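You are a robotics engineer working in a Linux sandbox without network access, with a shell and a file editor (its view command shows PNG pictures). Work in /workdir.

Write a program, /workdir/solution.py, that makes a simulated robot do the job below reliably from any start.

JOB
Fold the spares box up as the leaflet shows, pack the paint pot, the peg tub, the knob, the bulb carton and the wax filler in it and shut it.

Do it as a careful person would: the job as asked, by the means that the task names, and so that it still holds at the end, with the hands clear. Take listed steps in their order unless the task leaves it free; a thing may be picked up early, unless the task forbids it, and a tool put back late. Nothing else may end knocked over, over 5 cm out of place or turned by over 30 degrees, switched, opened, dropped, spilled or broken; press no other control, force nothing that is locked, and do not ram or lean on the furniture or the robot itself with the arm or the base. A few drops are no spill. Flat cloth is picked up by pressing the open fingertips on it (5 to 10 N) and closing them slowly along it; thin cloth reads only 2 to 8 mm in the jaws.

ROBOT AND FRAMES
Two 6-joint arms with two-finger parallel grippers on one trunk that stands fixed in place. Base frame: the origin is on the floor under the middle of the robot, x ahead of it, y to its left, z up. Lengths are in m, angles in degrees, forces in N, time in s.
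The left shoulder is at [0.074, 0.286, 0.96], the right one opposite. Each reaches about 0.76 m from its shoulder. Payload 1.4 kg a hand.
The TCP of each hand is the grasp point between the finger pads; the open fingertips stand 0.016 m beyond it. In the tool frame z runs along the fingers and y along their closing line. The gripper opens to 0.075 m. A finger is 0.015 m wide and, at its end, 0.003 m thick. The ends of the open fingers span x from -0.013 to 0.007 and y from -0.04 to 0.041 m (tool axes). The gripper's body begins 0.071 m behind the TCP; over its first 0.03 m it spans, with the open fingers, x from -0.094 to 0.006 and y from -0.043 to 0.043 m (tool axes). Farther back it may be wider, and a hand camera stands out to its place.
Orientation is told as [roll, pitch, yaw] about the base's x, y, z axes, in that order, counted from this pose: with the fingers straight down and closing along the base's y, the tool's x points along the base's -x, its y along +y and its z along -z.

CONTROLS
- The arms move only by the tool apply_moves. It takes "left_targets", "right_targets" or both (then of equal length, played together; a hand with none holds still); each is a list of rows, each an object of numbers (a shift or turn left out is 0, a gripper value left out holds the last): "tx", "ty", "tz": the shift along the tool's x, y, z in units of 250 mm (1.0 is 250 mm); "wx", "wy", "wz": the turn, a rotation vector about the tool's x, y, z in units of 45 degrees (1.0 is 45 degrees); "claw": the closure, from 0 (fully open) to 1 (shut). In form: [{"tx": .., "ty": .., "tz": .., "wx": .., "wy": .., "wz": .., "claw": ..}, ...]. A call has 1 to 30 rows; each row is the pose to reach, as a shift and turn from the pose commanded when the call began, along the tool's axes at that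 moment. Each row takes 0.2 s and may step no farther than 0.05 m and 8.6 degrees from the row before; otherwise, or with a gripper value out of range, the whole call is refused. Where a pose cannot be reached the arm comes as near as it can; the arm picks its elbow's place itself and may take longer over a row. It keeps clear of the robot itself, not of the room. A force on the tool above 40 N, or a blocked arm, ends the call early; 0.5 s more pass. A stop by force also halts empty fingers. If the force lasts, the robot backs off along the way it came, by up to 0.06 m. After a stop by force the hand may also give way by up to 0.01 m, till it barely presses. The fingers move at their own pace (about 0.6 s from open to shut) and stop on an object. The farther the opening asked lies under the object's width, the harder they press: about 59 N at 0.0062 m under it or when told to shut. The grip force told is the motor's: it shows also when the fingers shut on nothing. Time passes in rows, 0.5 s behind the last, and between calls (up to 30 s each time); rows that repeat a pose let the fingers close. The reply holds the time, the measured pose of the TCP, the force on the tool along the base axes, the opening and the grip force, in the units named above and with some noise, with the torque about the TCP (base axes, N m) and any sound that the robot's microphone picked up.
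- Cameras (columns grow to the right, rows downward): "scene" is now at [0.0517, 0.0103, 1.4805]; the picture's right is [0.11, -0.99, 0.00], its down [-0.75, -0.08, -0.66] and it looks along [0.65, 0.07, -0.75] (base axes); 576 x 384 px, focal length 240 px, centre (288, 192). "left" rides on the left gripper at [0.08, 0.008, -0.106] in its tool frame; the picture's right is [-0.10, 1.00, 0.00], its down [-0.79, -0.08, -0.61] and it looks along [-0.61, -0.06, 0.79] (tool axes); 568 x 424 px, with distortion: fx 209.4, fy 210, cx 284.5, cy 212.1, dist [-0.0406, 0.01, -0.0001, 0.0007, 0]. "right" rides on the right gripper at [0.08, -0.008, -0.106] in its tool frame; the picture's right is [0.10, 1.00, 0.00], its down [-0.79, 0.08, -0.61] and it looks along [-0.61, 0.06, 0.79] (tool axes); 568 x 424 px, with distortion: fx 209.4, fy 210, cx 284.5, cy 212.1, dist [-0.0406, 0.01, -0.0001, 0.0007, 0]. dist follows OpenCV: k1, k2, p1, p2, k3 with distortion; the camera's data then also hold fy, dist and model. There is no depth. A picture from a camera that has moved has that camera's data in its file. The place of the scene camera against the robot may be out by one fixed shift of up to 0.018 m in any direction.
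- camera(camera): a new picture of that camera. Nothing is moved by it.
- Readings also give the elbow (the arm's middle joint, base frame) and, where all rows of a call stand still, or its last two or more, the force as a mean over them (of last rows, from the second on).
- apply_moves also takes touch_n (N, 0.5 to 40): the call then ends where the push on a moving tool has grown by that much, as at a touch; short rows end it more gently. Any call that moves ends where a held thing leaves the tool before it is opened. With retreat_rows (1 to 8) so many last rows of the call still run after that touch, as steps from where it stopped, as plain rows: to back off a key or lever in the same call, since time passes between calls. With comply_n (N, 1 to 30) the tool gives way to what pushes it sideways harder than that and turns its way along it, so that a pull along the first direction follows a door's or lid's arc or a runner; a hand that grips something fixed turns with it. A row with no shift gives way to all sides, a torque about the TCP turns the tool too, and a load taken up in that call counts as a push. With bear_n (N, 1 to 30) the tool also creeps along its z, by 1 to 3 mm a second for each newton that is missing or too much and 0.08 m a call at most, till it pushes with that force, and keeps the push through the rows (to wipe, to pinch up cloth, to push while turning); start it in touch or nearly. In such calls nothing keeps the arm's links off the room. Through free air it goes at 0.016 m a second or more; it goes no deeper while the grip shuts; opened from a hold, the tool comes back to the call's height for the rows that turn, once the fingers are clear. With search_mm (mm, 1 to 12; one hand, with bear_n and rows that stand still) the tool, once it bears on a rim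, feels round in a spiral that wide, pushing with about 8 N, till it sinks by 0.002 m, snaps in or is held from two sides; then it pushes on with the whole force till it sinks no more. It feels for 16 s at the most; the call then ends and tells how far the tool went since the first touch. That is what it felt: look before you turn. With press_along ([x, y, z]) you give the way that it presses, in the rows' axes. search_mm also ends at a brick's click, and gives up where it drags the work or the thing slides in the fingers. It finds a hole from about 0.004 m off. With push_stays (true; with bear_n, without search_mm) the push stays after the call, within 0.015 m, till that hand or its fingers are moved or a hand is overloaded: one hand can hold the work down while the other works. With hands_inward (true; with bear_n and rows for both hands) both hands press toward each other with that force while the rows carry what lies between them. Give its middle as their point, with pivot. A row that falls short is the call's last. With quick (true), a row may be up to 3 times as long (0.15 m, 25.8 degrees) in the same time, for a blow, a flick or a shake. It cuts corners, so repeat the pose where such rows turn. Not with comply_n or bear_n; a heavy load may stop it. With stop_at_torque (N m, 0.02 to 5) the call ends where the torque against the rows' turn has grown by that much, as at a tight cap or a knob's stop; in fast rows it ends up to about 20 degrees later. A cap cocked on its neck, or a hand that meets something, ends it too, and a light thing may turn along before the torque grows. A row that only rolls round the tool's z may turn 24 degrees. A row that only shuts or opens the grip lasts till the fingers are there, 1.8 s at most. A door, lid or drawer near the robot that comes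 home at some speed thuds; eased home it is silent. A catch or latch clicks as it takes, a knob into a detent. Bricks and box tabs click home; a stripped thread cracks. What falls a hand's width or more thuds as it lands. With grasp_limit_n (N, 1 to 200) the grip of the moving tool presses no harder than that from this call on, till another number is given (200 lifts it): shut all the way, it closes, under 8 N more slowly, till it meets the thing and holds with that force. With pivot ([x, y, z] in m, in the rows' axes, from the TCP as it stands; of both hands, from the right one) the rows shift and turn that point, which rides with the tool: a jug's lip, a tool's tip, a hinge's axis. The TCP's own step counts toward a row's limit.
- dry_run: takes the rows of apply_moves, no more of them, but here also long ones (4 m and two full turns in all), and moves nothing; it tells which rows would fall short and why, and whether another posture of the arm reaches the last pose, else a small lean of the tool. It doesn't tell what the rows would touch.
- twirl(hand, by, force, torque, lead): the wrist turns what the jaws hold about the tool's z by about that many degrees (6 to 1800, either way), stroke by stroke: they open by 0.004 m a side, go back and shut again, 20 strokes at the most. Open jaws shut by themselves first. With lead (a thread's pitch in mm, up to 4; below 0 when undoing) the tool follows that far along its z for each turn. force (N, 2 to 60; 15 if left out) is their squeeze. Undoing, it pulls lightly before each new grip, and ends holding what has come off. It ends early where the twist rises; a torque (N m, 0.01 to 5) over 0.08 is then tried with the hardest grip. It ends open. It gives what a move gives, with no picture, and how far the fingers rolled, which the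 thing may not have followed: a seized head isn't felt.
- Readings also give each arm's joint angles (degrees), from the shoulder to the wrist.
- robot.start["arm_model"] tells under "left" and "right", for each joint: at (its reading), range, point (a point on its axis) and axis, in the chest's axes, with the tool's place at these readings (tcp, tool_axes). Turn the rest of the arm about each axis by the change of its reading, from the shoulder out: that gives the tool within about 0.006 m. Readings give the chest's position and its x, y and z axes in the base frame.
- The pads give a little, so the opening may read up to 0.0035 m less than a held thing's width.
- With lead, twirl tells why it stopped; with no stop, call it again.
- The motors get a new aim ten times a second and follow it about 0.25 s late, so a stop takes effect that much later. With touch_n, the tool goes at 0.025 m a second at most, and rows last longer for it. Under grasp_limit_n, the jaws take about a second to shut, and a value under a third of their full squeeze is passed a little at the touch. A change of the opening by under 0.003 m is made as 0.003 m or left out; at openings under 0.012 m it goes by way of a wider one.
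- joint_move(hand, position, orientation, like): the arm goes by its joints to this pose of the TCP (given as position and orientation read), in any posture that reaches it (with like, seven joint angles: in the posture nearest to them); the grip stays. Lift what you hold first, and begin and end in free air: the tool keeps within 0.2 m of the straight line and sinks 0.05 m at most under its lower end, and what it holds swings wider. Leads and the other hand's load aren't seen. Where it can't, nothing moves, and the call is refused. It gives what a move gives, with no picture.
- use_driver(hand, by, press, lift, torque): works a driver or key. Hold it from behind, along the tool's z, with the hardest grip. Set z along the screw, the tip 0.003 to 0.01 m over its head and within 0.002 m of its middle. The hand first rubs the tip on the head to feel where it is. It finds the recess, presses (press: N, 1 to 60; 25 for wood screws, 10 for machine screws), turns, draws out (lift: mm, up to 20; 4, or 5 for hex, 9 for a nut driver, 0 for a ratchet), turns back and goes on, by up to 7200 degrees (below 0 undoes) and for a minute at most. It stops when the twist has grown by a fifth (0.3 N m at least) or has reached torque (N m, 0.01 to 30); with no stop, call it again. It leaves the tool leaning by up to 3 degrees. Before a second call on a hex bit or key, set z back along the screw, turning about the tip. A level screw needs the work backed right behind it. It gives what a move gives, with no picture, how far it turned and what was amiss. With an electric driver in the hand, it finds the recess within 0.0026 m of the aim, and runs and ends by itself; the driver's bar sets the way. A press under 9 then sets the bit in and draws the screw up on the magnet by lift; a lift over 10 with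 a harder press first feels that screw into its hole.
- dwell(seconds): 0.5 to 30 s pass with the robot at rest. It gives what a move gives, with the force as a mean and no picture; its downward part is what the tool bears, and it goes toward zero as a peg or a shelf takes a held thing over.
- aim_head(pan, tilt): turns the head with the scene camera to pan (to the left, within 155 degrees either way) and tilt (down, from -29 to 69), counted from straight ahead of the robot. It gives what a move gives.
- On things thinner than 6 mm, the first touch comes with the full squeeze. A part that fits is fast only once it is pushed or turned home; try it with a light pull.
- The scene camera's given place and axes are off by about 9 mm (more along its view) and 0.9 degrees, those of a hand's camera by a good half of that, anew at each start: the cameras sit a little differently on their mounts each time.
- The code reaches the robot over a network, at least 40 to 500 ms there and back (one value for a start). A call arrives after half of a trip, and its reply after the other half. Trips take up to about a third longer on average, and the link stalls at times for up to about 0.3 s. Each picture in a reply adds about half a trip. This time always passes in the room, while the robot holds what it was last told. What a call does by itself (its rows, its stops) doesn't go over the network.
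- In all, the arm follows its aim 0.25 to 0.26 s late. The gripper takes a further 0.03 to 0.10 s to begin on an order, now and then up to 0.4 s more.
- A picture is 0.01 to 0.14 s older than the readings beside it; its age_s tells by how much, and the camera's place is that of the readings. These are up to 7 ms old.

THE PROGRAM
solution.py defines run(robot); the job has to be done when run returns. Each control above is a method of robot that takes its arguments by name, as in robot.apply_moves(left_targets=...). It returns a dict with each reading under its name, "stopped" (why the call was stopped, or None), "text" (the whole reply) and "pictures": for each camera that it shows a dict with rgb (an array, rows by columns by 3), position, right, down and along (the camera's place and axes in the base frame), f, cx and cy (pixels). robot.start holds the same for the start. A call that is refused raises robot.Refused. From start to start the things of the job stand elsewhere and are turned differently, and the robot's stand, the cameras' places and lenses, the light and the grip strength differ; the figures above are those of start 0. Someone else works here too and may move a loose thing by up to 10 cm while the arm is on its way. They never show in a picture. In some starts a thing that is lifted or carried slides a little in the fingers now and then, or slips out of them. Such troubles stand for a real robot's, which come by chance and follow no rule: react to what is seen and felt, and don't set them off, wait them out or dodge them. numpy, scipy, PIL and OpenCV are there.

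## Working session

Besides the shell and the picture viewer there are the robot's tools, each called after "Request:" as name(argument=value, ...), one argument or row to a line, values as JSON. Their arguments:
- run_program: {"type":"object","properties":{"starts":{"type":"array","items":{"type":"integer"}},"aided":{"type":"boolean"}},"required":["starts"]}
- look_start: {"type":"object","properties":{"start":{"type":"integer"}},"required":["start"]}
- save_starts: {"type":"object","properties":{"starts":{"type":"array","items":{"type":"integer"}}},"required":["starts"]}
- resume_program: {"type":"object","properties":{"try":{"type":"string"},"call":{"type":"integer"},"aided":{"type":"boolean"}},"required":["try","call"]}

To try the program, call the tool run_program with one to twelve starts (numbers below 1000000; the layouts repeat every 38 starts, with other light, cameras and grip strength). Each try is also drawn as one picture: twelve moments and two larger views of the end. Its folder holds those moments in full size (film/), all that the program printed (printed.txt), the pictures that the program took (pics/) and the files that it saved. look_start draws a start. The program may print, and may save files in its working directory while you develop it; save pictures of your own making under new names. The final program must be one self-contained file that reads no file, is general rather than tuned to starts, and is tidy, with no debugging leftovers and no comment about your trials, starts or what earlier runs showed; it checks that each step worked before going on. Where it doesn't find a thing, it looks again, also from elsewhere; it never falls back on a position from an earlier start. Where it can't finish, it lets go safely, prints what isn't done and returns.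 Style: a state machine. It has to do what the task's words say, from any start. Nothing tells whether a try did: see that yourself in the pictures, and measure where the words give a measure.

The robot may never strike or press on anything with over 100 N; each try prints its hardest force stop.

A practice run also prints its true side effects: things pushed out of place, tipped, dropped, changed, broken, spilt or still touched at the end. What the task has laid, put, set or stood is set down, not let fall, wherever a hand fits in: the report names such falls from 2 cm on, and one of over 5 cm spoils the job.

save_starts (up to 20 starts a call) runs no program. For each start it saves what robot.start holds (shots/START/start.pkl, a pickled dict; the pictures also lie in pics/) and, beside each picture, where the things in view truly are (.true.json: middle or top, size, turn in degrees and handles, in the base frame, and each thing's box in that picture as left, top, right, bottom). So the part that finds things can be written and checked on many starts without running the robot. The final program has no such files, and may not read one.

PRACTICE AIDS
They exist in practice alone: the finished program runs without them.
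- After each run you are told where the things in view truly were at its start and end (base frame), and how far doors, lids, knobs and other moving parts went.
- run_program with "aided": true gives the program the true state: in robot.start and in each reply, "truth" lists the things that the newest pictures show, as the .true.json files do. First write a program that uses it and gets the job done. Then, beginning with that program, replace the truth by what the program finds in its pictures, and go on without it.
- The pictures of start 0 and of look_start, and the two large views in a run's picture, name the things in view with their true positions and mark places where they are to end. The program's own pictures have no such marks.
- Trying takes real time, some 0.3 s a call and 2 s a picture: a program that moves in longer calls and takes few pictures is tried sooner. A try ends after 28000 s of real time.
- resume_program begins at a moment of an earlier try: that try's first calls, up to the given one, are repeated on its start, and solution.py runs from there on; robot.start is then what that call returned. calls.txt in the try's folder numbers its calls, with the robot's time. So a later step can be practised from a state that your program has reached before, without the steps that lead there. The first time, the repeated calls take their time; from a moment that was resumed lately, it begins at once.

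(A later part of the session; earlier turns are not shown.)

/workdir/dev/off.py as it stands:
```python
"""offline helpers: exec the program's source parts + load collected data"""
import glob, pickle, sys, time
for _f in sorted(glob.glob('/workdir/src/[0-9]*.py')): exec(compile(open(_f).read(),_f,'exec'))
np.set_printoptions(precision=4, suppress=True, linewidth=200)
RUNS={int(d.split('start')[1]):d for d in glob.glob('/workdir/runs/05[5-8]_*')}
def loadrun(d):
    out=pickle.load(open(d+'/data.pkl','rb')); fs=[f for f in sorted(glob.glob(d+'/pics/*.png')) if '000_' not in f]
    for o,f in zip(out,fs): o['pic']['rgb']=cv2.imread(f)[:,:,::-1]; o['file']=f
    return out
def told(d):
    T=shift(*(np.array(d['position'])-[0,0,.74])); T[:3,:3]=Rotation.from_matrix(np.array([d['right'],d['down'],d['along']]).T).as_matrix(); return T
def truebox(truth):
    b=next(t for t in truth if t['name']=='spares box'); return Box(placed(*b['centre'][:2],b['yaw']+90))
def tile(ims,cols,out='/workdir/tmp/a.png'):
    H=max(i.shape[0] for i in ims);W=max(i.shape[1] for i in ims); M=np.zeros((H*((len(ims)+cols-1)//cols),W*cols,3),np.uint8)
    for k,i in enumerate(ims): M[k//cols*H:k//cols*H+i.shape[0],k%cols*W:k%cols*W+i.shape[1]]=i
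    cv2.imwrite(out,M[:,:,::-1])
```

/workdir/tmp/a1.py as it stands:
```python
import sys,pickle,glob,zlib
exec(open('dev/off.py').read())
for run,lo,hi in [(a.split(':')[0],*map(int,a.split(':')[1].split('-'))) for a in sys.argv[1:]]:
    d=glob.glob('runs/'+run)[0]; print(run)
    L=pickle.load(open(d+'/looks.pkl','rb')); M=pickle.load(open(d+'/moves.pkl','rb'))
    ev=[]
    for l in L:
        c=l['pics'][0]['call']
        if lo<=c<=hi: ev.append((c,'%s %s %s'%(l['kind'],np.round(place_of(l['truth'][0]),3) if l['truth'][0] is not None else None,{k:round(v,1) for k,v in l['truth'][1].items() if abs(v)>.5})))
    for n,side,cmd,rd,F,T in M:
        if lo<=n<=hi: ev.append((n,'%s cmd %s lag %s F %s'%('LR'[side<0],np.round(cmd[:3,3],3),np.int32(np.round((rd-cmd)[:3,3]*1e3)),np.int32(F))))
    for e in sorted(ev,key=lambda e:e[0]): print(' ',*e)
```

Request:
resume_program(
  try="083_start12",
  call=318,
  aided=true,
)

```text
start 12: the program ran to its end; ended at 1265 s after 440 calls; force stops 0; side effects: spares left side is still touched; picture: runs/088_start12/film.png
truly, at the start (base frame, m): spares box middle [0.418, 0.291, 0.741], turned -112.0 degrees; paint pot middle [0.64, -0.123, 0.77], turned -132.0 degrees; spares box inside top [0.419, 0.29, 0.743], turned -112.0 degrees; peg tub middle [0.567, -0.171, 0.765], turned -132.0 degrees; knob middle [0.575, -0.065, 0.766], turned -132.0 degrees; bulb carton middle [0.498, -0.106, 0.768], turned -124.0 degrees; wax filler middle [0.484, -0.011, 0.762], turned -137.0 degrees; spares box right side middle [0.369, 0.17, 0.741], turned to 0.0 degrees (shut 90.0, open 0.0); spares box right front ear middle [0.274, 0.208, 0.741], turned to -0.0 degrees (shut 90.0, open 0.0); spares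 box right back ear middle [0.462, 0.133, 0.741], turned to 0.0 degrees (shut 90.0, open 0.0); spares box front wall middle [0.325, 0.328, 0.741], turned to -0.0 degrees (shut 90.0, open 0.0); spares box back wall middle [0.511, 0.253, 0.741], turned to -0.0 degrees (shut 90.0, open 0.0); spares box wall top middle [0.3, 0.338, 0.741], turned to -0.0 degrees (shut 90.0, open 0.0); spares box inner wall middle [0.276, 0.348, 0.741], turned to 0.0 degrees (shut 90.0, open 0.0); spares box right lid wing middle [0.557, 0.105, 0.741], turned to 0.0 degrees (shut 90.0, open 0.0); spares box lid middle [0.599, 0.217, 0.741], turned to 0.0 degrees (shut 90.0, open 0.0)
truly, at the end (base frame, m): spares box middle [0.421, 0.227, 0.742], turned -71.0 degrees; paint pot middle [0.64, -0.123, 0.77], turned -132.0 degrees; spares box inside top [0.422, 0.228, 0.743], turned -71.0 degrees; knob middle [0.575, -0.065, 0.766], turned -132.0 degrees; bulb carton middle [0.498, -0.106, 0.768], turned -124.0 degrees; wax filler middle [0.484, -0.011, 0.762], turned -137.0 degrees; spares box left side middle [0.38, 0.351, 0.741], turned to -0.0 degrees (shut 90.0, open 0.0); spares box left front ear middle [0.282, 0.318, 0.742], turned to 0.5 degrees (shut 90.0, open 0.0); spares box left back ear middle [0.474, 0.382, 0.742], turned to 0.2 degrees (shut 90.0, open 0.0); spares box right side middle [0.462, 0.104, 0.742], turned to -0.0 degrees (shut 90.0, open 0.0); spares box front wall middle [0.326, 0.195, 0.742], turned to 1.0 degrees (shut 90.0, open 0.0); spares box right front ear middle [0.365, 0.071, 0.742], turned to 0.4 degrees (shut 90.0, open 0.0); spares box wall top middle [0.3, 0.187, 0.742], turned to -0.7 degrees (shut 90.0, open 0.0); spares box back wall middle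 [0.516, 0.259, 0.742], turned to 0.0 degrees (shut 90.0, open 0.0); spares box inner wall middle [0.275, 0.178, 0.742], turned to -0.5 degrees (shut 90.0, open 0.0); spares box right back ear middle [0.557, 0.136, 0.742], turned to 0.0 degrees (shut 90.0, open 0.0)
truly, parts that move: spares box right side turns from 90 (shut) to 0 (open) degrees: 0 at the start, 0 to 5 on the way, -0 at the end; spares box right front ear turns from 90 (shut) to 0 (open) degrees: -0 at the start, -0 to 0.7 on the way, 0.4 at the end; spares box right back ear turns from 90 (shut) to 0 (open) degrees: 0 at the start, 0 to 0.1 on the way, 0 at the end; spares box front wall turns from 90 (shut) to 0 (open) degrees: -0 at the start, -0 to 1.5 on the way, 1 at the end; spares box back wall turns from 90 (shut) to 0 (open) degrees: -0 at the start, -0 to 2.6 on the way, 0 at the end; spares box wall top turns from 90 (shut) to 0 (open) degrees: -0 at the start, -0.8 to -0 on the way, -0.7 at the end; spares box inner wall turns from 90 (shut) to 0 (open) degrees: 0 at the start, -0.5 to 0 on the way, -0.5 at the end; spares box right lid wing turns from 90 (shut) to 0 (open) degrees: 0 at the start, 0 to 1.3 on the way, 1.2 at the end
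```

```bash
cd /workdir; grep -v "^ look" runs/088_start12/log.txt | cut -c1-200
```

```text
OK   40 1 9 4 0 1 set -0.0 z0 3.2 met [-1.4  7.1  2.4] lean 2 pitch 39 12:-9
OK   40 3 9 4 0 1 set -0.0 z0 1.7 met [-4.   7.3  2.5] lean 3 pitch 39 12:-10
OK   40 5 9 4 0 1 set -0.0 z0 1.6 met [-2.7  7.3  1.9] lean 4 pitch 39 12:-8
SLIP 40 7 9 4 0 1 set -0.0 z0 1.3 met [-3.1  7.4  1.9] lean 6 pitch 39 12:4
SLIP 40 9 9 4 0 1 set -0.0 z0 1.5 met [-1.8  7.4  2.6] lean 7 pitch 39 12:5
OK   40 4 9 4 -12 1 set -0.0 z0 1.4 met [-3.3  5.8  2. ] lean 3 pitch 39 12:-12
OK   40 8 9 4 -12 1 set -0.0 z0 1.8 met [-6.1  6.1  2.4] lean 6 pitch 39 12:-12
OK   40 12 9 4 -12 1 set -0.0 z0 2.0 met [-7.1  6.1  2. ] lean 9 pitch 40 12:-12
OK   40 4 9 4 -25 1 set -0.0 z0 2.3 met [-3.2  3.2  1.9] lean 3 pitch 37 12:-4
OK   40 8 9 4 -25 1 set -0.0 z0 1.9 met [-6.4  4.2  1.4] lean 5 pitch 38 12:-9
OK   40 12 9 4 -25 1 set -0.0 z0 2.6 met [-7.7  4.8  1.7] lean 8 pitch 40 12:-11
OK   40 16 9 4 -25 1 set -0.0 z0 2.5 met [-6.4  4.5  2.1] lean 11 pitch 41 12:-8
SLIP 40 4 9 4 10 1 set -0.0 z0 1.6 met [-3.5  7.2  2.3] lean 4 pitch 38 12:11
OK   30 1 9 4 0 1 set -0.0 z0 1.9 met [-3.8  6.8  1.6] lean 2 pitch 29 12:-10
OK   30 3 9 4 0 1 set -0.0 z0 0.8 met [-6.3  7.   1.5] lean 3 pitch 29 12:-10
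OK   30 5 9 4 0 1 set -0.0 z0 0.9 met [-2.5  6.4  2.1] lean 5 pitch 30 12:-9
SLIP 30 7 9 4 0 1 set -0.0 z0 0.8 met [-2.9  7.2  1.4] lean 6 pitch 29 12:3
SLIP 30 9 9 4 0 1 set -0.0 z0 1.1 met [-3.2  7.   1.9] lean 8 pitch 29 12:6
OK   30 4 9 4 -12 1 set -0.0 z0 1.3 met [-6.2  5.8  1.6] lean 3 pitch 29 12:-12
OK   30 8 9 4 -12 1 set -0.0 z0 0.9 met [-9.1  6.5  0.9] lean 7 pitch 29 12:-8
OK   30 12 9 4 -12 1 set -0.0 z0 1.4 met [-7.7  5.8  1.4] lean 10 pitch 30 12:-13
OK   30 4 9 4 -25 1 set -0.0 z0 0.5 met [-5.7  4.5  0.5] lean 3 pitch 28 12:-6
OK   30 8 9 4 -25 1 set -0.0 z0 0.8 met [-6.9  4.7  1.7] lean 6 pitch 29 12:-7
OK   30 12 9 4 -25 1 set -0.0 z0 1.1 met [-7.6  4.9  1.2] lean 10 pitch 31 12:-12
OK   30 16 9 4 -25 1 set -0.0 z0 1.1 met [-7.5  4.7  1.7] lean 13 pitch 32 12:-11
SLIP 30 4 9 4 10 1 set -0.0 z0 0.7 met [-2.4  7.5  0.9] lean 4 pitch 28 12:5
END #758 t=1265 cpu=7
```

```bash
cd /workdir; cat src/5_plan.py
```

```text
# ---------------------------------------------------------------------------------------------
# Planning: where the box has to lie for a step, and how the arms get to their poses
# ---------------------------------------------------------------------------------------------

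AMPLE, ENOUGH, SCANT = 0.028, 0.012, 0.002  # room to spare
PLACES = np.array(list(itertools.product(span(0.27, 0.55, 0.02), span(-0.16, 0.28, 0.02),
                                         span(-48, 104, 8))))
NEARBY = np.array(list(itertools.product(span(-0.02, 0.02, 0.005), span(-0.02, 0.02, 0.005),
                                         span(-8, 8, 2))))


def leaning(side, lean=0.0, pitch=0.0, yaw=0.0):
    """A hand that leans out to one side, its fingers pitched forward, turned about their line."""
    return turn(X, -side * lean) @ turn(Y, -pitch) @ turn(Z, yaw) @ DOWN


def parked_pose(side):
    """Out of the scene camera's view of the table."""
    return shift(0.275, 0.455 * side, 0.315) @ turn(Z, 35 * side) @ leaning(side, pitch=35)


def watching_pose(side):
    """Out of the way, with the hand's camera on the place where the box is worked on."""
    return shift(0.36, 0.03 + 0.27 * side, 0.27) @ turn(Z, -60 * side) @ leaning(side, pitch=25)


def facing_pose(side):
    """Another view of that place, from nearer the robot."""
    return shift(0.34, 0.03 + 0.17 * side, 0.3) @ turn(Z, -25 * side) @ leaning(side, pitch=35)


def distance_between(places, place):
    change = places - place
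    return np.hypot(change[..., 0], change[..., 1]) + 0.003 * abs(change[..., 2])


class Rehearsal:
    """Takes the place of a Performer to note the poses that a step needs, in the box frame."""

    def __init__(self, box):
        self.box = box.changed(pose=np.eye(4))
        self.hands, self.gaps, self.moments = {}, {}, []

    def angle(self, name):
        return self.box.angles[name]

    def expect(self, angles):
        self.box = self.box.changed(angles)

    def move(self, side, poses, gap=None, step=None):
        self.gaps[side] = self.gaps.get(side, FULL_GAP) if gap is None else gap
        self.moments += [(side, pose, self.gaps[side], self.hands.get(-side))
                         for pose in poses[:-1:3] + poses[-1:]]
        self.hands[side] = poses[-1]

    def reach(self, side, pose, gap):
        self.move(side, [pose], gap)

    def leave(self, side):
        self.hands.pop(side, None)

    def tip(self, side):
        return self.hands[side][:3, 3]

    def table_offset(self, side, pose):
        return 0.0

    def jaws(self, side, gap, force=None):
        self.gaps[side] = gap

    def grip(self, side, reads):
        self.gaps[side] = reads[1]

    def heard(self, sound):
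        return True

    def pinch(self, side, gap):
        return True

    def push(self, side, poses, forces, step=None):
        self.move(side, poses)

    def lever(self, side, path, stride, most):
        self.move(side, path[::4] + path[-1:])

    def steer(self, side, path, most, gap=None):
        self.move(side, path, gap)

    def press(self, side, pose, force=None):
        self.move(side, [pose])

    def _pass(self, *arguments, **options):
        """What happens without a change of pose needs no rehearsal."""

    look = wait = arrived = _pass
    sink = press


class Planner:
    def __init__(self, rig, room):
        self.arms, self.camera_seats, self.room = rig.arms, rig.camera_seats, room
        self.tried = collections.Counter()  # how often each step has been made in each style

    def box_room(self, box, poses):
        """How much room the box has, folded as it is, at each of these poses."""
        points = carry(poses, box.changed(pose=np.eye(4)).edges()[0][::4])
        floor = carry(poses, BLANK.corners[0])
        on_table = np.minimum(Room.read(self.room.on_table, points).min(-1) + 0.075,
                              Room.read(self.room.on_table, floor).min(-1) + 0.015)
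        return np.minimum(on_table, 1.5 * self.room.clearance(points, np.zeros(points.shape[-2])))

    def arm_room(self, side, poses, other_poses, hand=hand_balls(0.05)):
        """How much room an arm has at each of these poses, beside the other arm at its own."""
        joints, room = self.arms[side].reach(poses)
        balls = self.arms[side].balls(joints)
        other_balls = self.arms[-side].balls(self.arms[-side].reach(other_poses)[0])
        middles = carry(poses, hand[:, :3])
        over_table = np.where(middles[..., 2] < 0.008, Room.read(self.room.on_table, middles), 1)
        return np.min([room, trunk_clearance(*balls) - 0.004, ball_clearance(*balls, *other_balls) - 0.008,
                       self.room.clearance(middles, hand[:, 3]), over_table.min(-1)], 0)

    def step_room(self, moments, poses, room, least):
        """The least room during a step, for the box at each pose; exact only above `least`."""
        room = np.minimum(room, AMPLE)
        mixed = sorted(enumerate(moments), key=lambda entry: entry[0] % 7)
        for thorough, (_, (side, hand, gap, other)) in itertools.product((False, True), mixed):
            alive = np.flatnonzero(room > least)
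            if not len(alive):
                break
            if thorough:
                beside = parked_pose(-side) if other is None else poses[alive] @ other
                found = self.arm_room(side, poses[alive] @ hand, beside, hand_balls(gap))
            else:
                found = self.arms[side].reach(poses[alive] @ hand)[1]
            room[alive] = np.minimum(room[alive], found)
        return room

    def choose(self, step, styles, box, places):
        """The best of these places and styles for a step: its room, the place and the style."""
        poses = placed(*places.T)
        free = self.box_room(box, poses)
        effort = 0.012 * distance_between(places, place_of(box.pose))
        best = (-0.02, -0.02, places[0], None)
        for ranks in sorted(itertools.product(*(range(len(ways)) for ways in styles.values())), key=sum):
            style = {name: ways[rank] for (name, ways), rank in zip(styles.items(), ranks)}
            cost = effort + 0.0012 * sum(ranks) + 0.004 * self.tried[step, *style.values()]
            if best[0] + cost.min() < AMPLE:
                rehearsal = Rehearsal(box)
                step(rehearsal, **style)
                room = self.step_room(rehearsal.moments, poses, free, best[0] + cost)
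                k = (room - cost).argmax()
                if room[k] - cost[k] > best[0]:
                    best = (room[k] - cost[k], room[k], places[k], style)
        return best[1:]

    def best_place(self, step, styles, box):
        """Where and how a step is best made: on a coarse grid, then on a fine one round that."""
        room, place, style = self.choose(step, styles, box, PLACES)
        if room < AMPLE - 0.008:
            return self.choose(step, styles, box, place + NEARBY)
        return room, place, style

    def calibration_views(self, side, blank, count=8):
        """Hand poses, as unlike as may be, from which the hand's camera sees most of the blank."""
        arm = self.arms[side]
        x, y, z, lean, pitch, yaw = np.random.default_rng(0).uniform(
            [0.25, -0.15, 0.09, -50, -10, -100], [0.52, 0.28, 0.22, 50, 45, 100], (6000, 6)).T
        poses = np.concatenate([[raised(watching_pose(side), 0.0), shift(0.36, 0.15 * side, 0.28) @ leaning(side, pitch=25)],
                                shift(x, y, z) @ leaning(side, lean, pitch, yaw)])
        marks = carry(blank.pose, np.array(list(itertools.product((-0.17, -0.07, 0.07, 0.26), (-0.12, 0.12), [0]))))
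        right, down, along = np.moveaxis(carry(inv(poses @ self.camera_seats[side]), marks), -1, 0)
        seen = ((abs(right) < 1.25 * along) & (abs(down) < 0.95 * along)).sum(-1)
        good = ((seen >= 7) & (self.arm_room(side, poses, parked_pose(-side)) > 0.035)
                & (carry(poses, HAND_BALLS[:, :3])[..., 2].min(-1) > 0.11))
        good[:2] = True
        poses = poses[good]
        joints, chosen = arm.reach(poses)[0], [1, 0]
        apart = norm((joints[:, None] - joints) * [1.5, 1.5, 1.5, 1, 1, 0.7], axis=-1)
        while len(chosen) < count:
            chosen.append(apart[chosen].min(0).argmax())
        tour = [chosen.pop(0)]
        while chosen:
            tour.append(chosen.pop(apart[tour[-1], chosen].argmin()))
        return poses[tour]

    def slide_path(self, box, goal):
        """Places that lead the box to the goal, well clear of everything on the table."""
        start = place_of(box.pose)
        at_ends = self.box_room(box, placed(*np.array([start, goal]).T))
        vias = PLACES[self.box_room(box, placed(*PLACES.T)) > min(ENOUGH, *at_ends)]
        vias = vias[np.argsort(distance_between(vias, start) + distance_between(vias, goal))]
        rated = []
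        for via in [(start + goal) / 2, *vias[::1 + len(vias) // 1500]]:
            path = np.vstack([np.linspace(start, via, 9)[:-1], np.linspace(via, goal, 9)])
            wanted = np.minimum(0.04, np.min([room - 0.006 + 0.15 * distance_between(path, end)
                                              for room, end in zip(at_ends, (start, goal))], 0))
            short = max(0, (wanted - self.box_room(box, placed(*path.T))).max())
            rated.append((short + 0.02 * distance_between(np.array([start, goal]), via).sum(), path))
            if not short:
                break
        return min(rated, key=lambda entry: entry[0])[1]

    def keeping_hold(self, side, hold, box, path, pad):
        """For how many places of a path a hand can keep a hold on the box, and how good it is."""
        poses, hand = placed(*path.T), hand_balls(FULL_GAP if pad else 0.04)
        room = np.min([self.arm_room(side, poses @ pose, parked_pose(-side), hand)
                       for pose in (backed(hold, 0.06), off_edge(side, hold, 0) if pad else hold)], 0)
        body = carry(box.pose @ hold, HAND_BALLS[:, :3])
        room = np.minimum.accumulate(room * (box.clearance(body, HAND_BALLS[:, 3]) > 0.012))
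        count = int((room > SCANT).sum())
        worth = min(room[count - 1], AMPLE)
        if pad:
            ways = unit(np.gradient((poses @ hold)[:, :3, 3], axis=0))
            worth -= 0.025 * max(0.1, self.arms[side].digging(poses @ hold, ways).max())
        return count, worth

    def slide_holds(self, box, path):
        """What leads the box farthest along a path: one hand on a wall, or else both hands on the
        blank's edges. Returns the holds, what the jaws should read, and the path as far as that."""
        def best(side, holds, pad):
            rated = [self.keeping_hold(side, hold, box, path, pad) for hold in holds]
            rank = max(range(len(holds)), key=lambda k: (rated[k][0], rated[k][1] - 3e-4 * k))
            return *rated[rank], holds[rank]

        options = []
        for (holds, reads), side in itertools.product(wall_holds(box), SIDE_NAME):
            count, worth, hold = best(side, holds, False)
            options.append((count, worth, {side: hold}, reads))
        for along in () if options else (0.04, 0, 0.09, -0.05, -0.1):
            styles = list(itertools.product((0, -25, 25), (15, 0, 30, -15, -30)))
            counts, worths, holds = zip(*(
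                best(side, [pad_on_edge(side, along, pitch, twist=twist) for twist, pitch in styles], True)
                for side in SIDE_NAME))
            options.append((min(counts), min(worths) - 0.02 * abs(along - 0.04), dict(zip(SIDE_NAME, holds)), None))
        count, _, holds, reads = max(options, key=lambda option: option[:2])
        if count < 3:
            raise Setback('no hand can slide the box')
        return holds, reads, path[:count]

    def route(self, side, start, goal, other_joints, box, load=np.zeros((0, 4))):
        """Joint angles that lead an arm from start to goal, clear of everything."""
        arm = self.arms[side]
        other = self.arms[-side].balls(other_joints)
        hand = np.vstack([hand_balls(FULL_GAP), load])

        def room(joints):
            balls = arm.balls(joints)
            middles = carry(arm.true_pose(joints), hand[:, :3])
            return np.min([trunk_clearance(*balls), ball_clearance(*balls, *other),
                           self.room.clearance(middles, hand[:, 3]), box.clearance(middles, hand[:, 3]),
                           (middles[..., 2] - hand[:, 3]).min(-1)], 0)

        def via(pose):
            return np.clip(arm.reach(pose)[0], JOINT_RANGE[0] + 4, JOINT_RANGE[1] - 4)

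        ends = [[[]] + [[via(shift(x, 0, z) @ arm.true_pose(end))]
                        for x, z in ((0, 0.05), (0, 0.11), (0.04, 0.17))] for end in (start, goal)]
        middles = [[], [via(raised(watching_pose(side), 0.04))]]
        routes = [first + middle + last + [goal]
                  for first, middle, last in itertools.product(ends[0], middles, ends[1])]
        routes.sort(key=lambda route: abs(np.diff([start] + route, axis=0))[:, :5].sum())
        at_ends, rated = room(np.array([start, goal])), []
        for route in routes:
            joints = np.vstack([np.linspace(a, b, 14) for a, b in zip([start] + route, route)])
            places = arm.links(joints)[-1][:, :3, 3]
            from_ends = norm(places - places[[0, -1], None], axis=-1)
            wanted = np.minimum((at_ends[:, None] - 0.003 + 0.1 * from_ends).min(0), 0.025)
            rated.append((room(joints) - wanted).min())
            if rated[-1] >= 0:
                break
        return routes[int(np.argmax(rated))]
```

```bash
cd /workdir; dev/lg 083_start30 | sed -n '/== left side #296/,$p' | cut -c1-230 | head -24; dev/lg 083_start36 | sed -n '/== left lid wing further/,$p' | cut -c1-200 | head -50
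```

```text
== left side #296 t=716 (0.385 0.180 21.6) 8 0 40 -0.045
 look #299 (0.387 0.180 21.7) err 2 4 -0.1   
 inspect #321 (0.389 0.178 20.7) err -0 -0 -0.1  LS=9 LW=16(-11) RS=79 
  choose 1 room 26 (0.531 0.223 8) 20 0.04 40 -0.045
 inspect #337 (0.524 0.224 8.2) err -2 1 0.0   
== left side #337 t=821 (0.522 0.225 8.3) 20 0.04 40 -0.045
  #343 apply_moves stopped in row 24 (right hand): the arm was blocked (hand on something outside); the commanded pose is now the measured one 
Setback: a move was stopped: stopped in row 24 (right hand): the arm was blocked (hand on something outside); the commanded pose is now the measured one.
== recover #343 t=843
 inspect #356 (0.524 0.224 8.4) err -2 1 -0.2   
== left side #356 t=878 (0.522 0.226 8.2) 20 0.04 40 -0.045
  #362 apply_moves stopped in row 24 (right hand): the arm was blocked (hand on something outside); the commanded pose is now the measured one 
Setback: a move was stopped: stopped in row 24 (right hand): the arm was blocked (hand on something outside); the commanded pose is now the measured one.
== recover #362 t=901
 inspect #375 (0.524 0.224 8.4) err -2 2 -0.2   
== left side #375 t=936 (0.522 0.226 8.2) 20 0.04 40 -0.045
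  #381 apply_moves stopped in row 24 (right hand): the arm was blocked (hand on something outside); the commanded pose is now the measured one 
Setback: a move was stopped: stopped in row 24 (right hand): the arm was blocked (hand on something outside); the commanded pose is now the measured one.
== recover #381 t=959
 inspect #395 (0.524 0.224 8.4) err -2 2 -0.2   
== left side #395 t=995 (0.522 0.226 8.2) 20 0.04 40 -0.045
  #401 apply_moves stopped in row 24 (right hand): the arm was blocked (hand on something outside); the commanded pose is now the measured one 
Setback: a move was stopped: stopped in row 24 (right hand): the arm was blocked (hand on something outside); the commanded pose is now the measured one.
== recover #401 t=1018
== left lid wing further #581 t=1318 (0.290 0.171 -15.6) 1 30
 look #584 (0.293 0.174 -15.7) err 1 -4 0.1   
 inspect #598 (0.293 0.175 -16.5) err -5 -1 0.0  LW=87 
== right lid wing further #598 t=1361 (0.289 0.174 -16.5) 1 30
 inspect #615 (0.293 0.174 -16.2) err -3 -0 0.3   
  choose room 28 (0.363 0.223 -8) -1 20 0 0.04
 inspect #631 (0.364 0.224 -8.5) err -5 1 -0.2   
== back wall #631 t=1444 (0.359 0.225 -8.7) -1 20 0 0.04
 look #639 (0.365 0.224 -8.7) err -3 0 0.6   
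 inspect #672 (0.357 0.225 -11.5) err -5 -0 0.0  LW=79(+4) LBE=77 LID=48 IW=97(+3) 
== back wall #672 t=1516 (0.352 0.225 -11.5) -1 20 20 0.04
 look #676 (0.357 0.225 -11.3) err -2 -2 -0.3  LID=48(-7) 
 look #680 (0.356 0.225 -11.5) err -3 -1 -0.0   
 inspect #715 (0.351 0.224 -13.5) err -4 -1 0.6  LW=76(+5) LBE=82 BW=10 
== back wall #715 t=1593 (0.346 0.223 -12.8) -1 30 20 0.04
 look #723 (0.351 0.223 -13.2) err -3 -0 0.1   
 inspect #755 (0.347 0.224 -13.7) err -4 1 0.3  LW=75(+6) BW=14 
== back wall #755 t=1666 (0.343 0.224 -13.4) -1 20 20 0.04
 inspect #796 (0.346 0.224 -14.6) err -4 0 0.5  LW=75(+5) 
== back wall #796 t=1741 (0.342 0.224 -14.1) -1 30 20 0.04
 look #804 (0.348 0.223 -14.6) err -3 -1 0.1   
 inspect #837 (0.345 0.224 -15.2) err -5 -0 0.2  LW=75(+6) RW=84(+6) 
== back wall #837 t=1816 (0.340 0.223 -15.0) -1 20 20 0.04
 look #841 (0.345 0.224 -15.2) err -2 -2 0.2  RW=84(+5) 
 inspect #877 (0.345 0.223 -15.2) err -4 -1 -0.1  LW=75(+6) RW=83(+7) 
  choose room 28 (0.363 0.108 -8) 1 20 0 0.04
 look #880 (0.344 0.222 -15.3) err -9 -1 0.1  BW=16 
 inspect #893 (0.368 0.111 -8.8) err -2 -0 0.4   
== back wall #893 t=1926 (0.366 0.111 -8.4) 1 20 0 0.04
 inspect #931 (0.364 0.114 -6.6) err -5 0 0.2  RW=83(+8) 
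== back wall #931 t=1998 (0.359 0.114 -6.4) -1 30 0 0.04
== give_up #931 t=1998
Not done: left lid wing further, back wall, packing, shutting
END #933 t=2003 cpu=105
```

```bash
cd /workdir; python3 tmp/a1.py 083_start30:338-343; python3 tmp/a1.py 083_start36:632-667 | cut -c1-120; python3 tmp/a1.py 083_start31:600-700 | grep -n -A45 -m1 "look" | head -0; dev/lg 083_start31 | grep -A3 "== back wall"; dev/lg 083_start19 | grep -A3 "== back wall"; dev/lg 083_start20 | grep -A3 "== back wall"
```

```text
083_start30
  338 L cmd [0.525 0.394 0.063] lag [0 3 2] F [0 0 0]
  339 R cmd [0.433 0.195 0.039] lag [1 0 5] F [1 1 1]
  340 look [0.524 0.224 8.175] {'left side': 9.2, 'left lid wing': 16.4, 'right side': 77.4, 'right front ear': -0.9}
  342 R cmd [0.474 0.215 0.009] lag [1 0 3] F [0 1 0]
  343 R cmd [0.481 0.221 0.009] lag [0 0 0] F [ 1  2 -1]
083_start36
  632 R cmd [0.504 0.059 0.066] lag [ 0 -2  2] F [0 0 0]
  633 L cmd [0.288 0.279 0.079] lag [0 1 0] F [0 0 1]
  634 look [ 0.364  0.224 -8.472] {'left back ear': 66.2, 'left side': 89.3, 'front wall': 89.5, 'wall top': 80.9, 'left
  636 L cmd [0.289 0.276 0.024] lag [1 1 1] F [0 1 1]
  637 L cmd [0.289 0.276 0.024] lag [1 1 0] F [0 0 0]
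  638 look [ 0.365  0.224 -8.701] {'left back ear': 66.3, 'left side': 89.3, 'front wall': 89.7, 'wall top': 80.9, 'left
  640 L cmd [0.286 0.277 0.026] lag [-1  1  0] F [2 1 0]
  641 R cmd [0.516 0.125 0.007] lag [ 1 -1  2] F [-1 -2  1]
  642 L cmd [0.289 0.277 0.012] lag [ 0  3 11] F [-4  0 18]
  643 R cmd [0.515 0.134 0.021] lag [  1 -14 -16] F [ 3  0 -3]
  644 R cmd [0.518 0.139 0.03 ] lag [ -2 -18 -23] F [ 1 -1 -1]
  645 R cmd [0.52  0.143 0.039] lag [ -3 -20 -28] F [ 4  2 -3]
  646 R cmd [0.521 0.147 0.05 ] lag [ -3 -24 -38] F [ 4  1 -4]
  647 R cmd [0.52  0.151 0.061] lag [ -3 -26 -45] F [ 3  0 -4]
  648 R cmd [0.519 0.154 0.071] lag [ -1 -29 -50] F [-1 -3 -3]
  649 R cmd [0.514 0.158 0.08 ] lag [  3 -32 -54] F [ 1 -2 -5]
  650 R cmd [0.511 0.161 0.09 ] lag [  5 -34 -55] F [ 5  0 -7]
  651 R cmd [0.5   0.163 0.096] lag [ 12 -37 -55] F [ 2 -2 -6]
  652 R cmd [0.491 0.166 0.103] lag [ 17 -38 -55] F [ 5 -1 -6]
  653 R cmd [0.478 0.167 0.107] lag [ 21 -39 -54] F [ 0 -5 -5]
  654 R cmd [0.463 0.168 0.11 ] lag [ 26 -39 -51] F [ 7  0 -6]
  655 R cmd [0.448 0.168 0.111] lag [ 18 -13 -11] F [ 0 -3  0]
  656 R cmd [0.393 0.157 0.096] lag [56 -9  8] F [12  1 -1]
  657 R cmd [0.382 0.157 0.093] lag [ 64 -10   9] F [10 -1  0]
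  658 R cmd [0.373 0.158 0.091] lag [ 72 -11  11] F [ 9 -2  1]
  659 R cmd [0.366 0.159 0.092] lag [ 77 -12  10] F [10 -1  0]
  660 R cmd [0.359 0.16  0.093] lag [ 82 -13   9] F [ 9 -2  0]
  662 R cmd [0.499 0.043 0.035] lag [-1  1 -6] F [ 1  2 -1]
  663 L cmd [0.289 0.277 0.012] lag [-2  5  2] F [ 1 -1  0]
  664 L cmd [0.287 0.28  0.079] lag [-1  2 -4] F [0 1 0]
  665 L cmd [0.273 0.468 0.325] lag [ 2  0 -2] F [ 0  0 -1]
  666 L cmd [0.359 0.309 0.274] lag [-1  1  0] F [0 0 1]
  667 R cmd [ 0.37  -0.232  0.269] lag [ 5  1 -1] F [1 0 0]
== back wall #575 t=1208 (0.364 0.033 40.9) 1 20 0 0.04
 look #583 (0.366 0.031 41.0) err -4 -0 -0.3   
 inspect #610 (0.372 0.026 39.0) err -2 1 -0.0  LBE=85 BW=40 RBE=85 
== pack #610 t=1272
== back wall #778 t=1924 (0.358 0.153 15.3) 1 20 0 0.04
 inspect #813 (0.364 0.149 14.9) err -5 1 -0.1  BW=40 RW=87 
== pack #813 t=1997
  paint pot L room 20 worth 60 head -30 tilt 20 0 (0.490 -0.001 1.3) -> (0.043 0.055 -0.0)
== back wall #728 t=1677 (0.404 0.192 8.7) 1 20 20 0.04
 inspect #763 (0.414 0.200 8.3) err -4 -1 -0.2  LBE=84 BW=38 
== pack #763 t=1744
  peg tub L room 20 worth 60 head -45 tilt 20 0 (0.471 -0.030 -0.8) -> (0.015 -0.006 -30.0)
```

```bash
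cd /workdir; cat dev/pic | head -30; dev/pic 083_start30 340-342,348-356 -c 3 -s 0.8
```

```text
#!/usr/bin/env python3
"""dev/pic RUN calls(a-b,c) [cam] [mont args] -> montage of the pictures of those calls"""
import sys,glob,os,subprocess,shutil
d=sorted(glob.glob('/workdir/runs/'+sys.argv[1]+'*'))[0]; L=[l.split() for l in open(d+'/piclist.txt')]; F=[f for f in sorted(glob.glob(d+'/pics/*.png'),key=lambda f:int(os.path.basename(f).split('_')[0])) if '/000_' not in f][-len(L):]
R=[(int(p.split('-')[0]),int(p.split('-')[-1])) for p in sys.argv[2].split(',')]; a=sys.argv[3:]; cam=a.pop(0) if a and not a[0].startswith('-') else ''
out=[]; os.makedirs('/tmp/pp',exist_ok=True)
for (n,c),f in zip(L,F):
    if any(x<=int(n)<=y for x,y in R) and cam in c: out.append('/tmp/pp/c%s_%s.png'%(n,c)); shutil.copy(f,out[-1])
subprocess.run(['python3','/workdir/dev/mont.py']+out+a)
```

View /workdir/tmp/a.png

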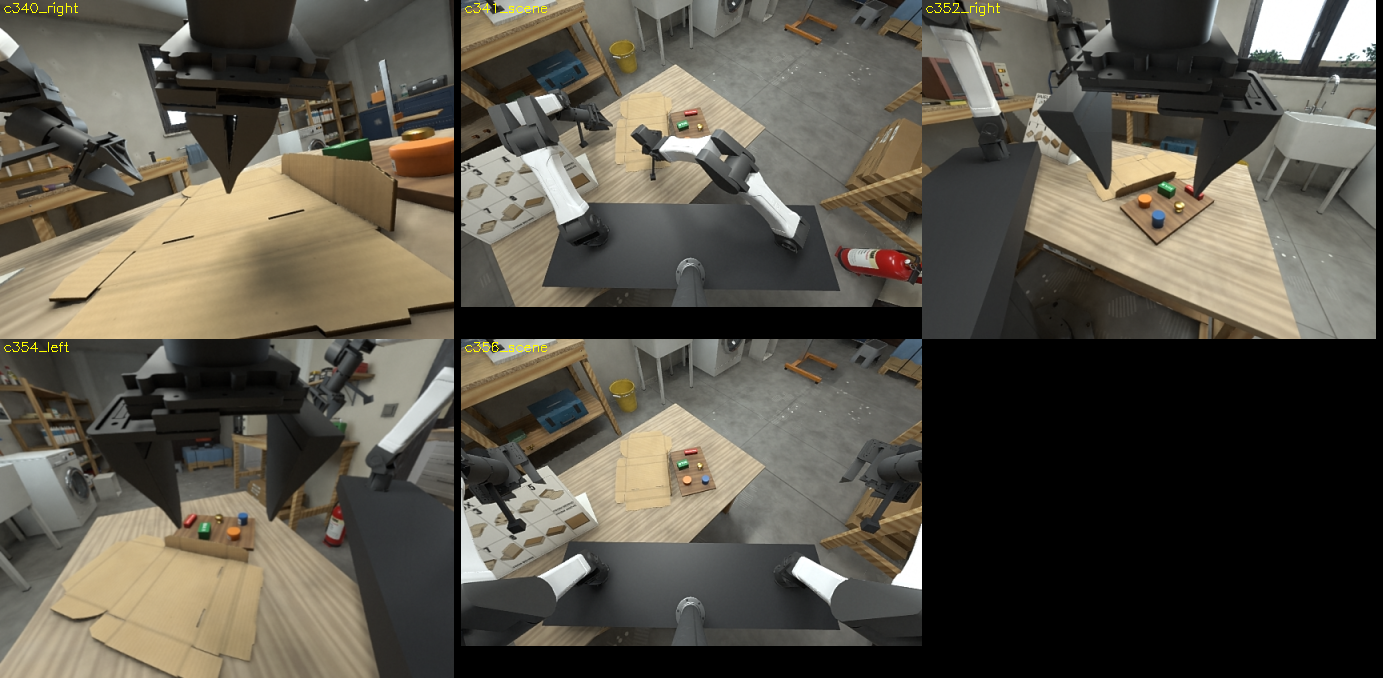

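```bash
cd /workdir; for s in 36 19 20 31; do echo "-- $s"; dev/lg 083_start$s | grep -E "^== |BE=" | awk '/^==/{t=$0; next} {match($0,/[LR]BE=[-0-9]+(\([-+0-9]+\))?( .*[LR]BE=[-0-9]+(\([-+0-9]+\))?)?/); split(t,a,"#"); print a[1], $1,$2, substr($0,RSTART,RLENGTH)}' | cut -c1-140; done; dev/lg 083_start36 | sed -n '/== lid flap/,/== back wall/p' | cut -c1-150
```

```text
-- 36
== left back ear  inspect #257 LBE=82
== right back ear  inspect #343 RBE=82
== left lid wing  inspect #551 LBE=66
== back wall  inspect #672 LBE=77
== back wall  inspect #715 LBE=82
-- 19
== left side  inspect #266 LBE=-2
== left back ear  inspect #379 LBE=82
== recover  inspect #421 LBE=67(+4) RS=75 RBE=6(-4)
== right back ear  inspect #464 RBE=82
== recover  inspect #654 LBE=57
== left back ear  inspect #681 LBE=86
== right lid wing  look #706 RBE=81(+5)
== left lid wing further  look #731 RBE=82(+5)
== pack  look #897 RBE=86(-8)
== shutting  look #1033 LBE=90(-4)
-- 20
== left back ear  inspect #362 LBE=81
== right back ear  inspect #405 RBE=82
== left lid wing  look #682 RBE=81(-6)
== back wall  inspect #763 LBE=84
== pack  look #821 LBE=84(-5)
== shutting  look #968 LBE=90(-6) LID=60 BW=90 RBE=90(-5)
-- 31
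== right back ear  inspect #264 RBE=81
== left back ear  inspect #307 LBE=82
== back wall  inspect #610 LBE=85 BW=40 RBE=85
== shutting  look #816 LBE=90(-3)
== lid flap #459 t=1056 (0.347 -0.006 56.0) 30 1 ('front', 0)
 inspect #489 (0.347 -0.002 55.7) err -1 0 0.4  TK=69(+13) 
  choose left lid wing room 28 (0.401 0.070 48) 30 0 ('front', 0)
 inspect #505 (0.401 0.068 47.9) err -1 -0 -0.1   
== left lid wing #505 t=1158 (0.400 0.068 47.8) 30 0 ('front', 0)
 look #509 (0.401 0.069 47.9) err -3 -3 -0.3   
 inspect #535 (0.412 0.066 46.7) err -1 1 0.3  LW=54 BW=2 
  choose right lid wing room 28 (0.307 0.165 -16) 30 0 ('side', 5)
 inspect #551 (0.297 0.171 -16.2) err -4 -2 -0.1  LBE=66 BW=5 
== right lid wing #551 t=1261 (0.292 0.169 -16.3) 30 0 ('side', -10)
 inspect #581 (0.294 0.174 -15.7) err -4 -3 0.0  RW=53 
== left lid wing further #581 t=1318 (0.290 0.171 -15.6) 1 30
 look #584 (0.293 0.174 -15.7) err 1 -4 0.1   
 inspect #598 (0.293 0.175 -16.5) err -5 -1 0.0  LW=87 
== right lid wing further #598 t=1361 (0.289 0.174 -16.5) 1 30
 inspect #615 (0.293 0.174 -16.2) err -3 -0 0.3   
  choose room 28 (0.363 0.223 -8) -1 20 0 0.04
 inspect #631 (0.364 0.224 -8.5) err -5 1 -0.2   
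== back wall #631 t=1444 (0.359 0.225 -8.7) -1 20 0 0.04
```

```bash
cd /workdir; python3 tmp/a1.py 083_start36:535-551 | cut -c1-100; dev/pic 083_start36 532-551 -c 3 -s 0.8
```

```text
083_start36
  536 L cmd [0.373 0.188 0.072] lag [0 0 3] F [0 0 1]
  537 look [ 0.412  0.066 46.675] {'left lid wing': 53.6, 'left back ear': 81.1, 'left side': 89.2, 
  539 L cmd [0.359 0.17  0.02 ] lag [ 5 -1 11] F [0 1 5]
  540 L cmd [0.359 0.17  0.02 ] lag [ 5 -3 12] F [1 0 7]
  541 L cmd [0.37  0.261 0.017] lag [-12   3  13] F [-4  2  4]
  542 L cmd [0.37  0.261 0.017] lag [-8  2 10] F [0 0 2]
  543 L cmd [0.389 0.257 0.068] lag [-1  1 -3] F [-4  1  0]
  544 L cmd [0.273 0.468 0.325] lag [ 1 -2 -2] F [0 0 1]
  545 R cmd [ 0.37  -0.232  0.269] lag [ 1 -2  0] F [ 0 -1  0]
  546 L cmd [0.359 0.309 0.274] lag [ 0  2 -1] F [0 0 0]
  547 inspect [  0.297   0.171 -16.164] {'left lid wing': 53.5, 'left back ear': 65.7, 'left side': 
  548 R cmd [ 0.291 -0.446  0.314] lag [2 1 0] F [0 0 0]
  550 L cmd [0.273 0.468 0.325] lag [ 1 -1 -1] F [ 1 -1  1]
```

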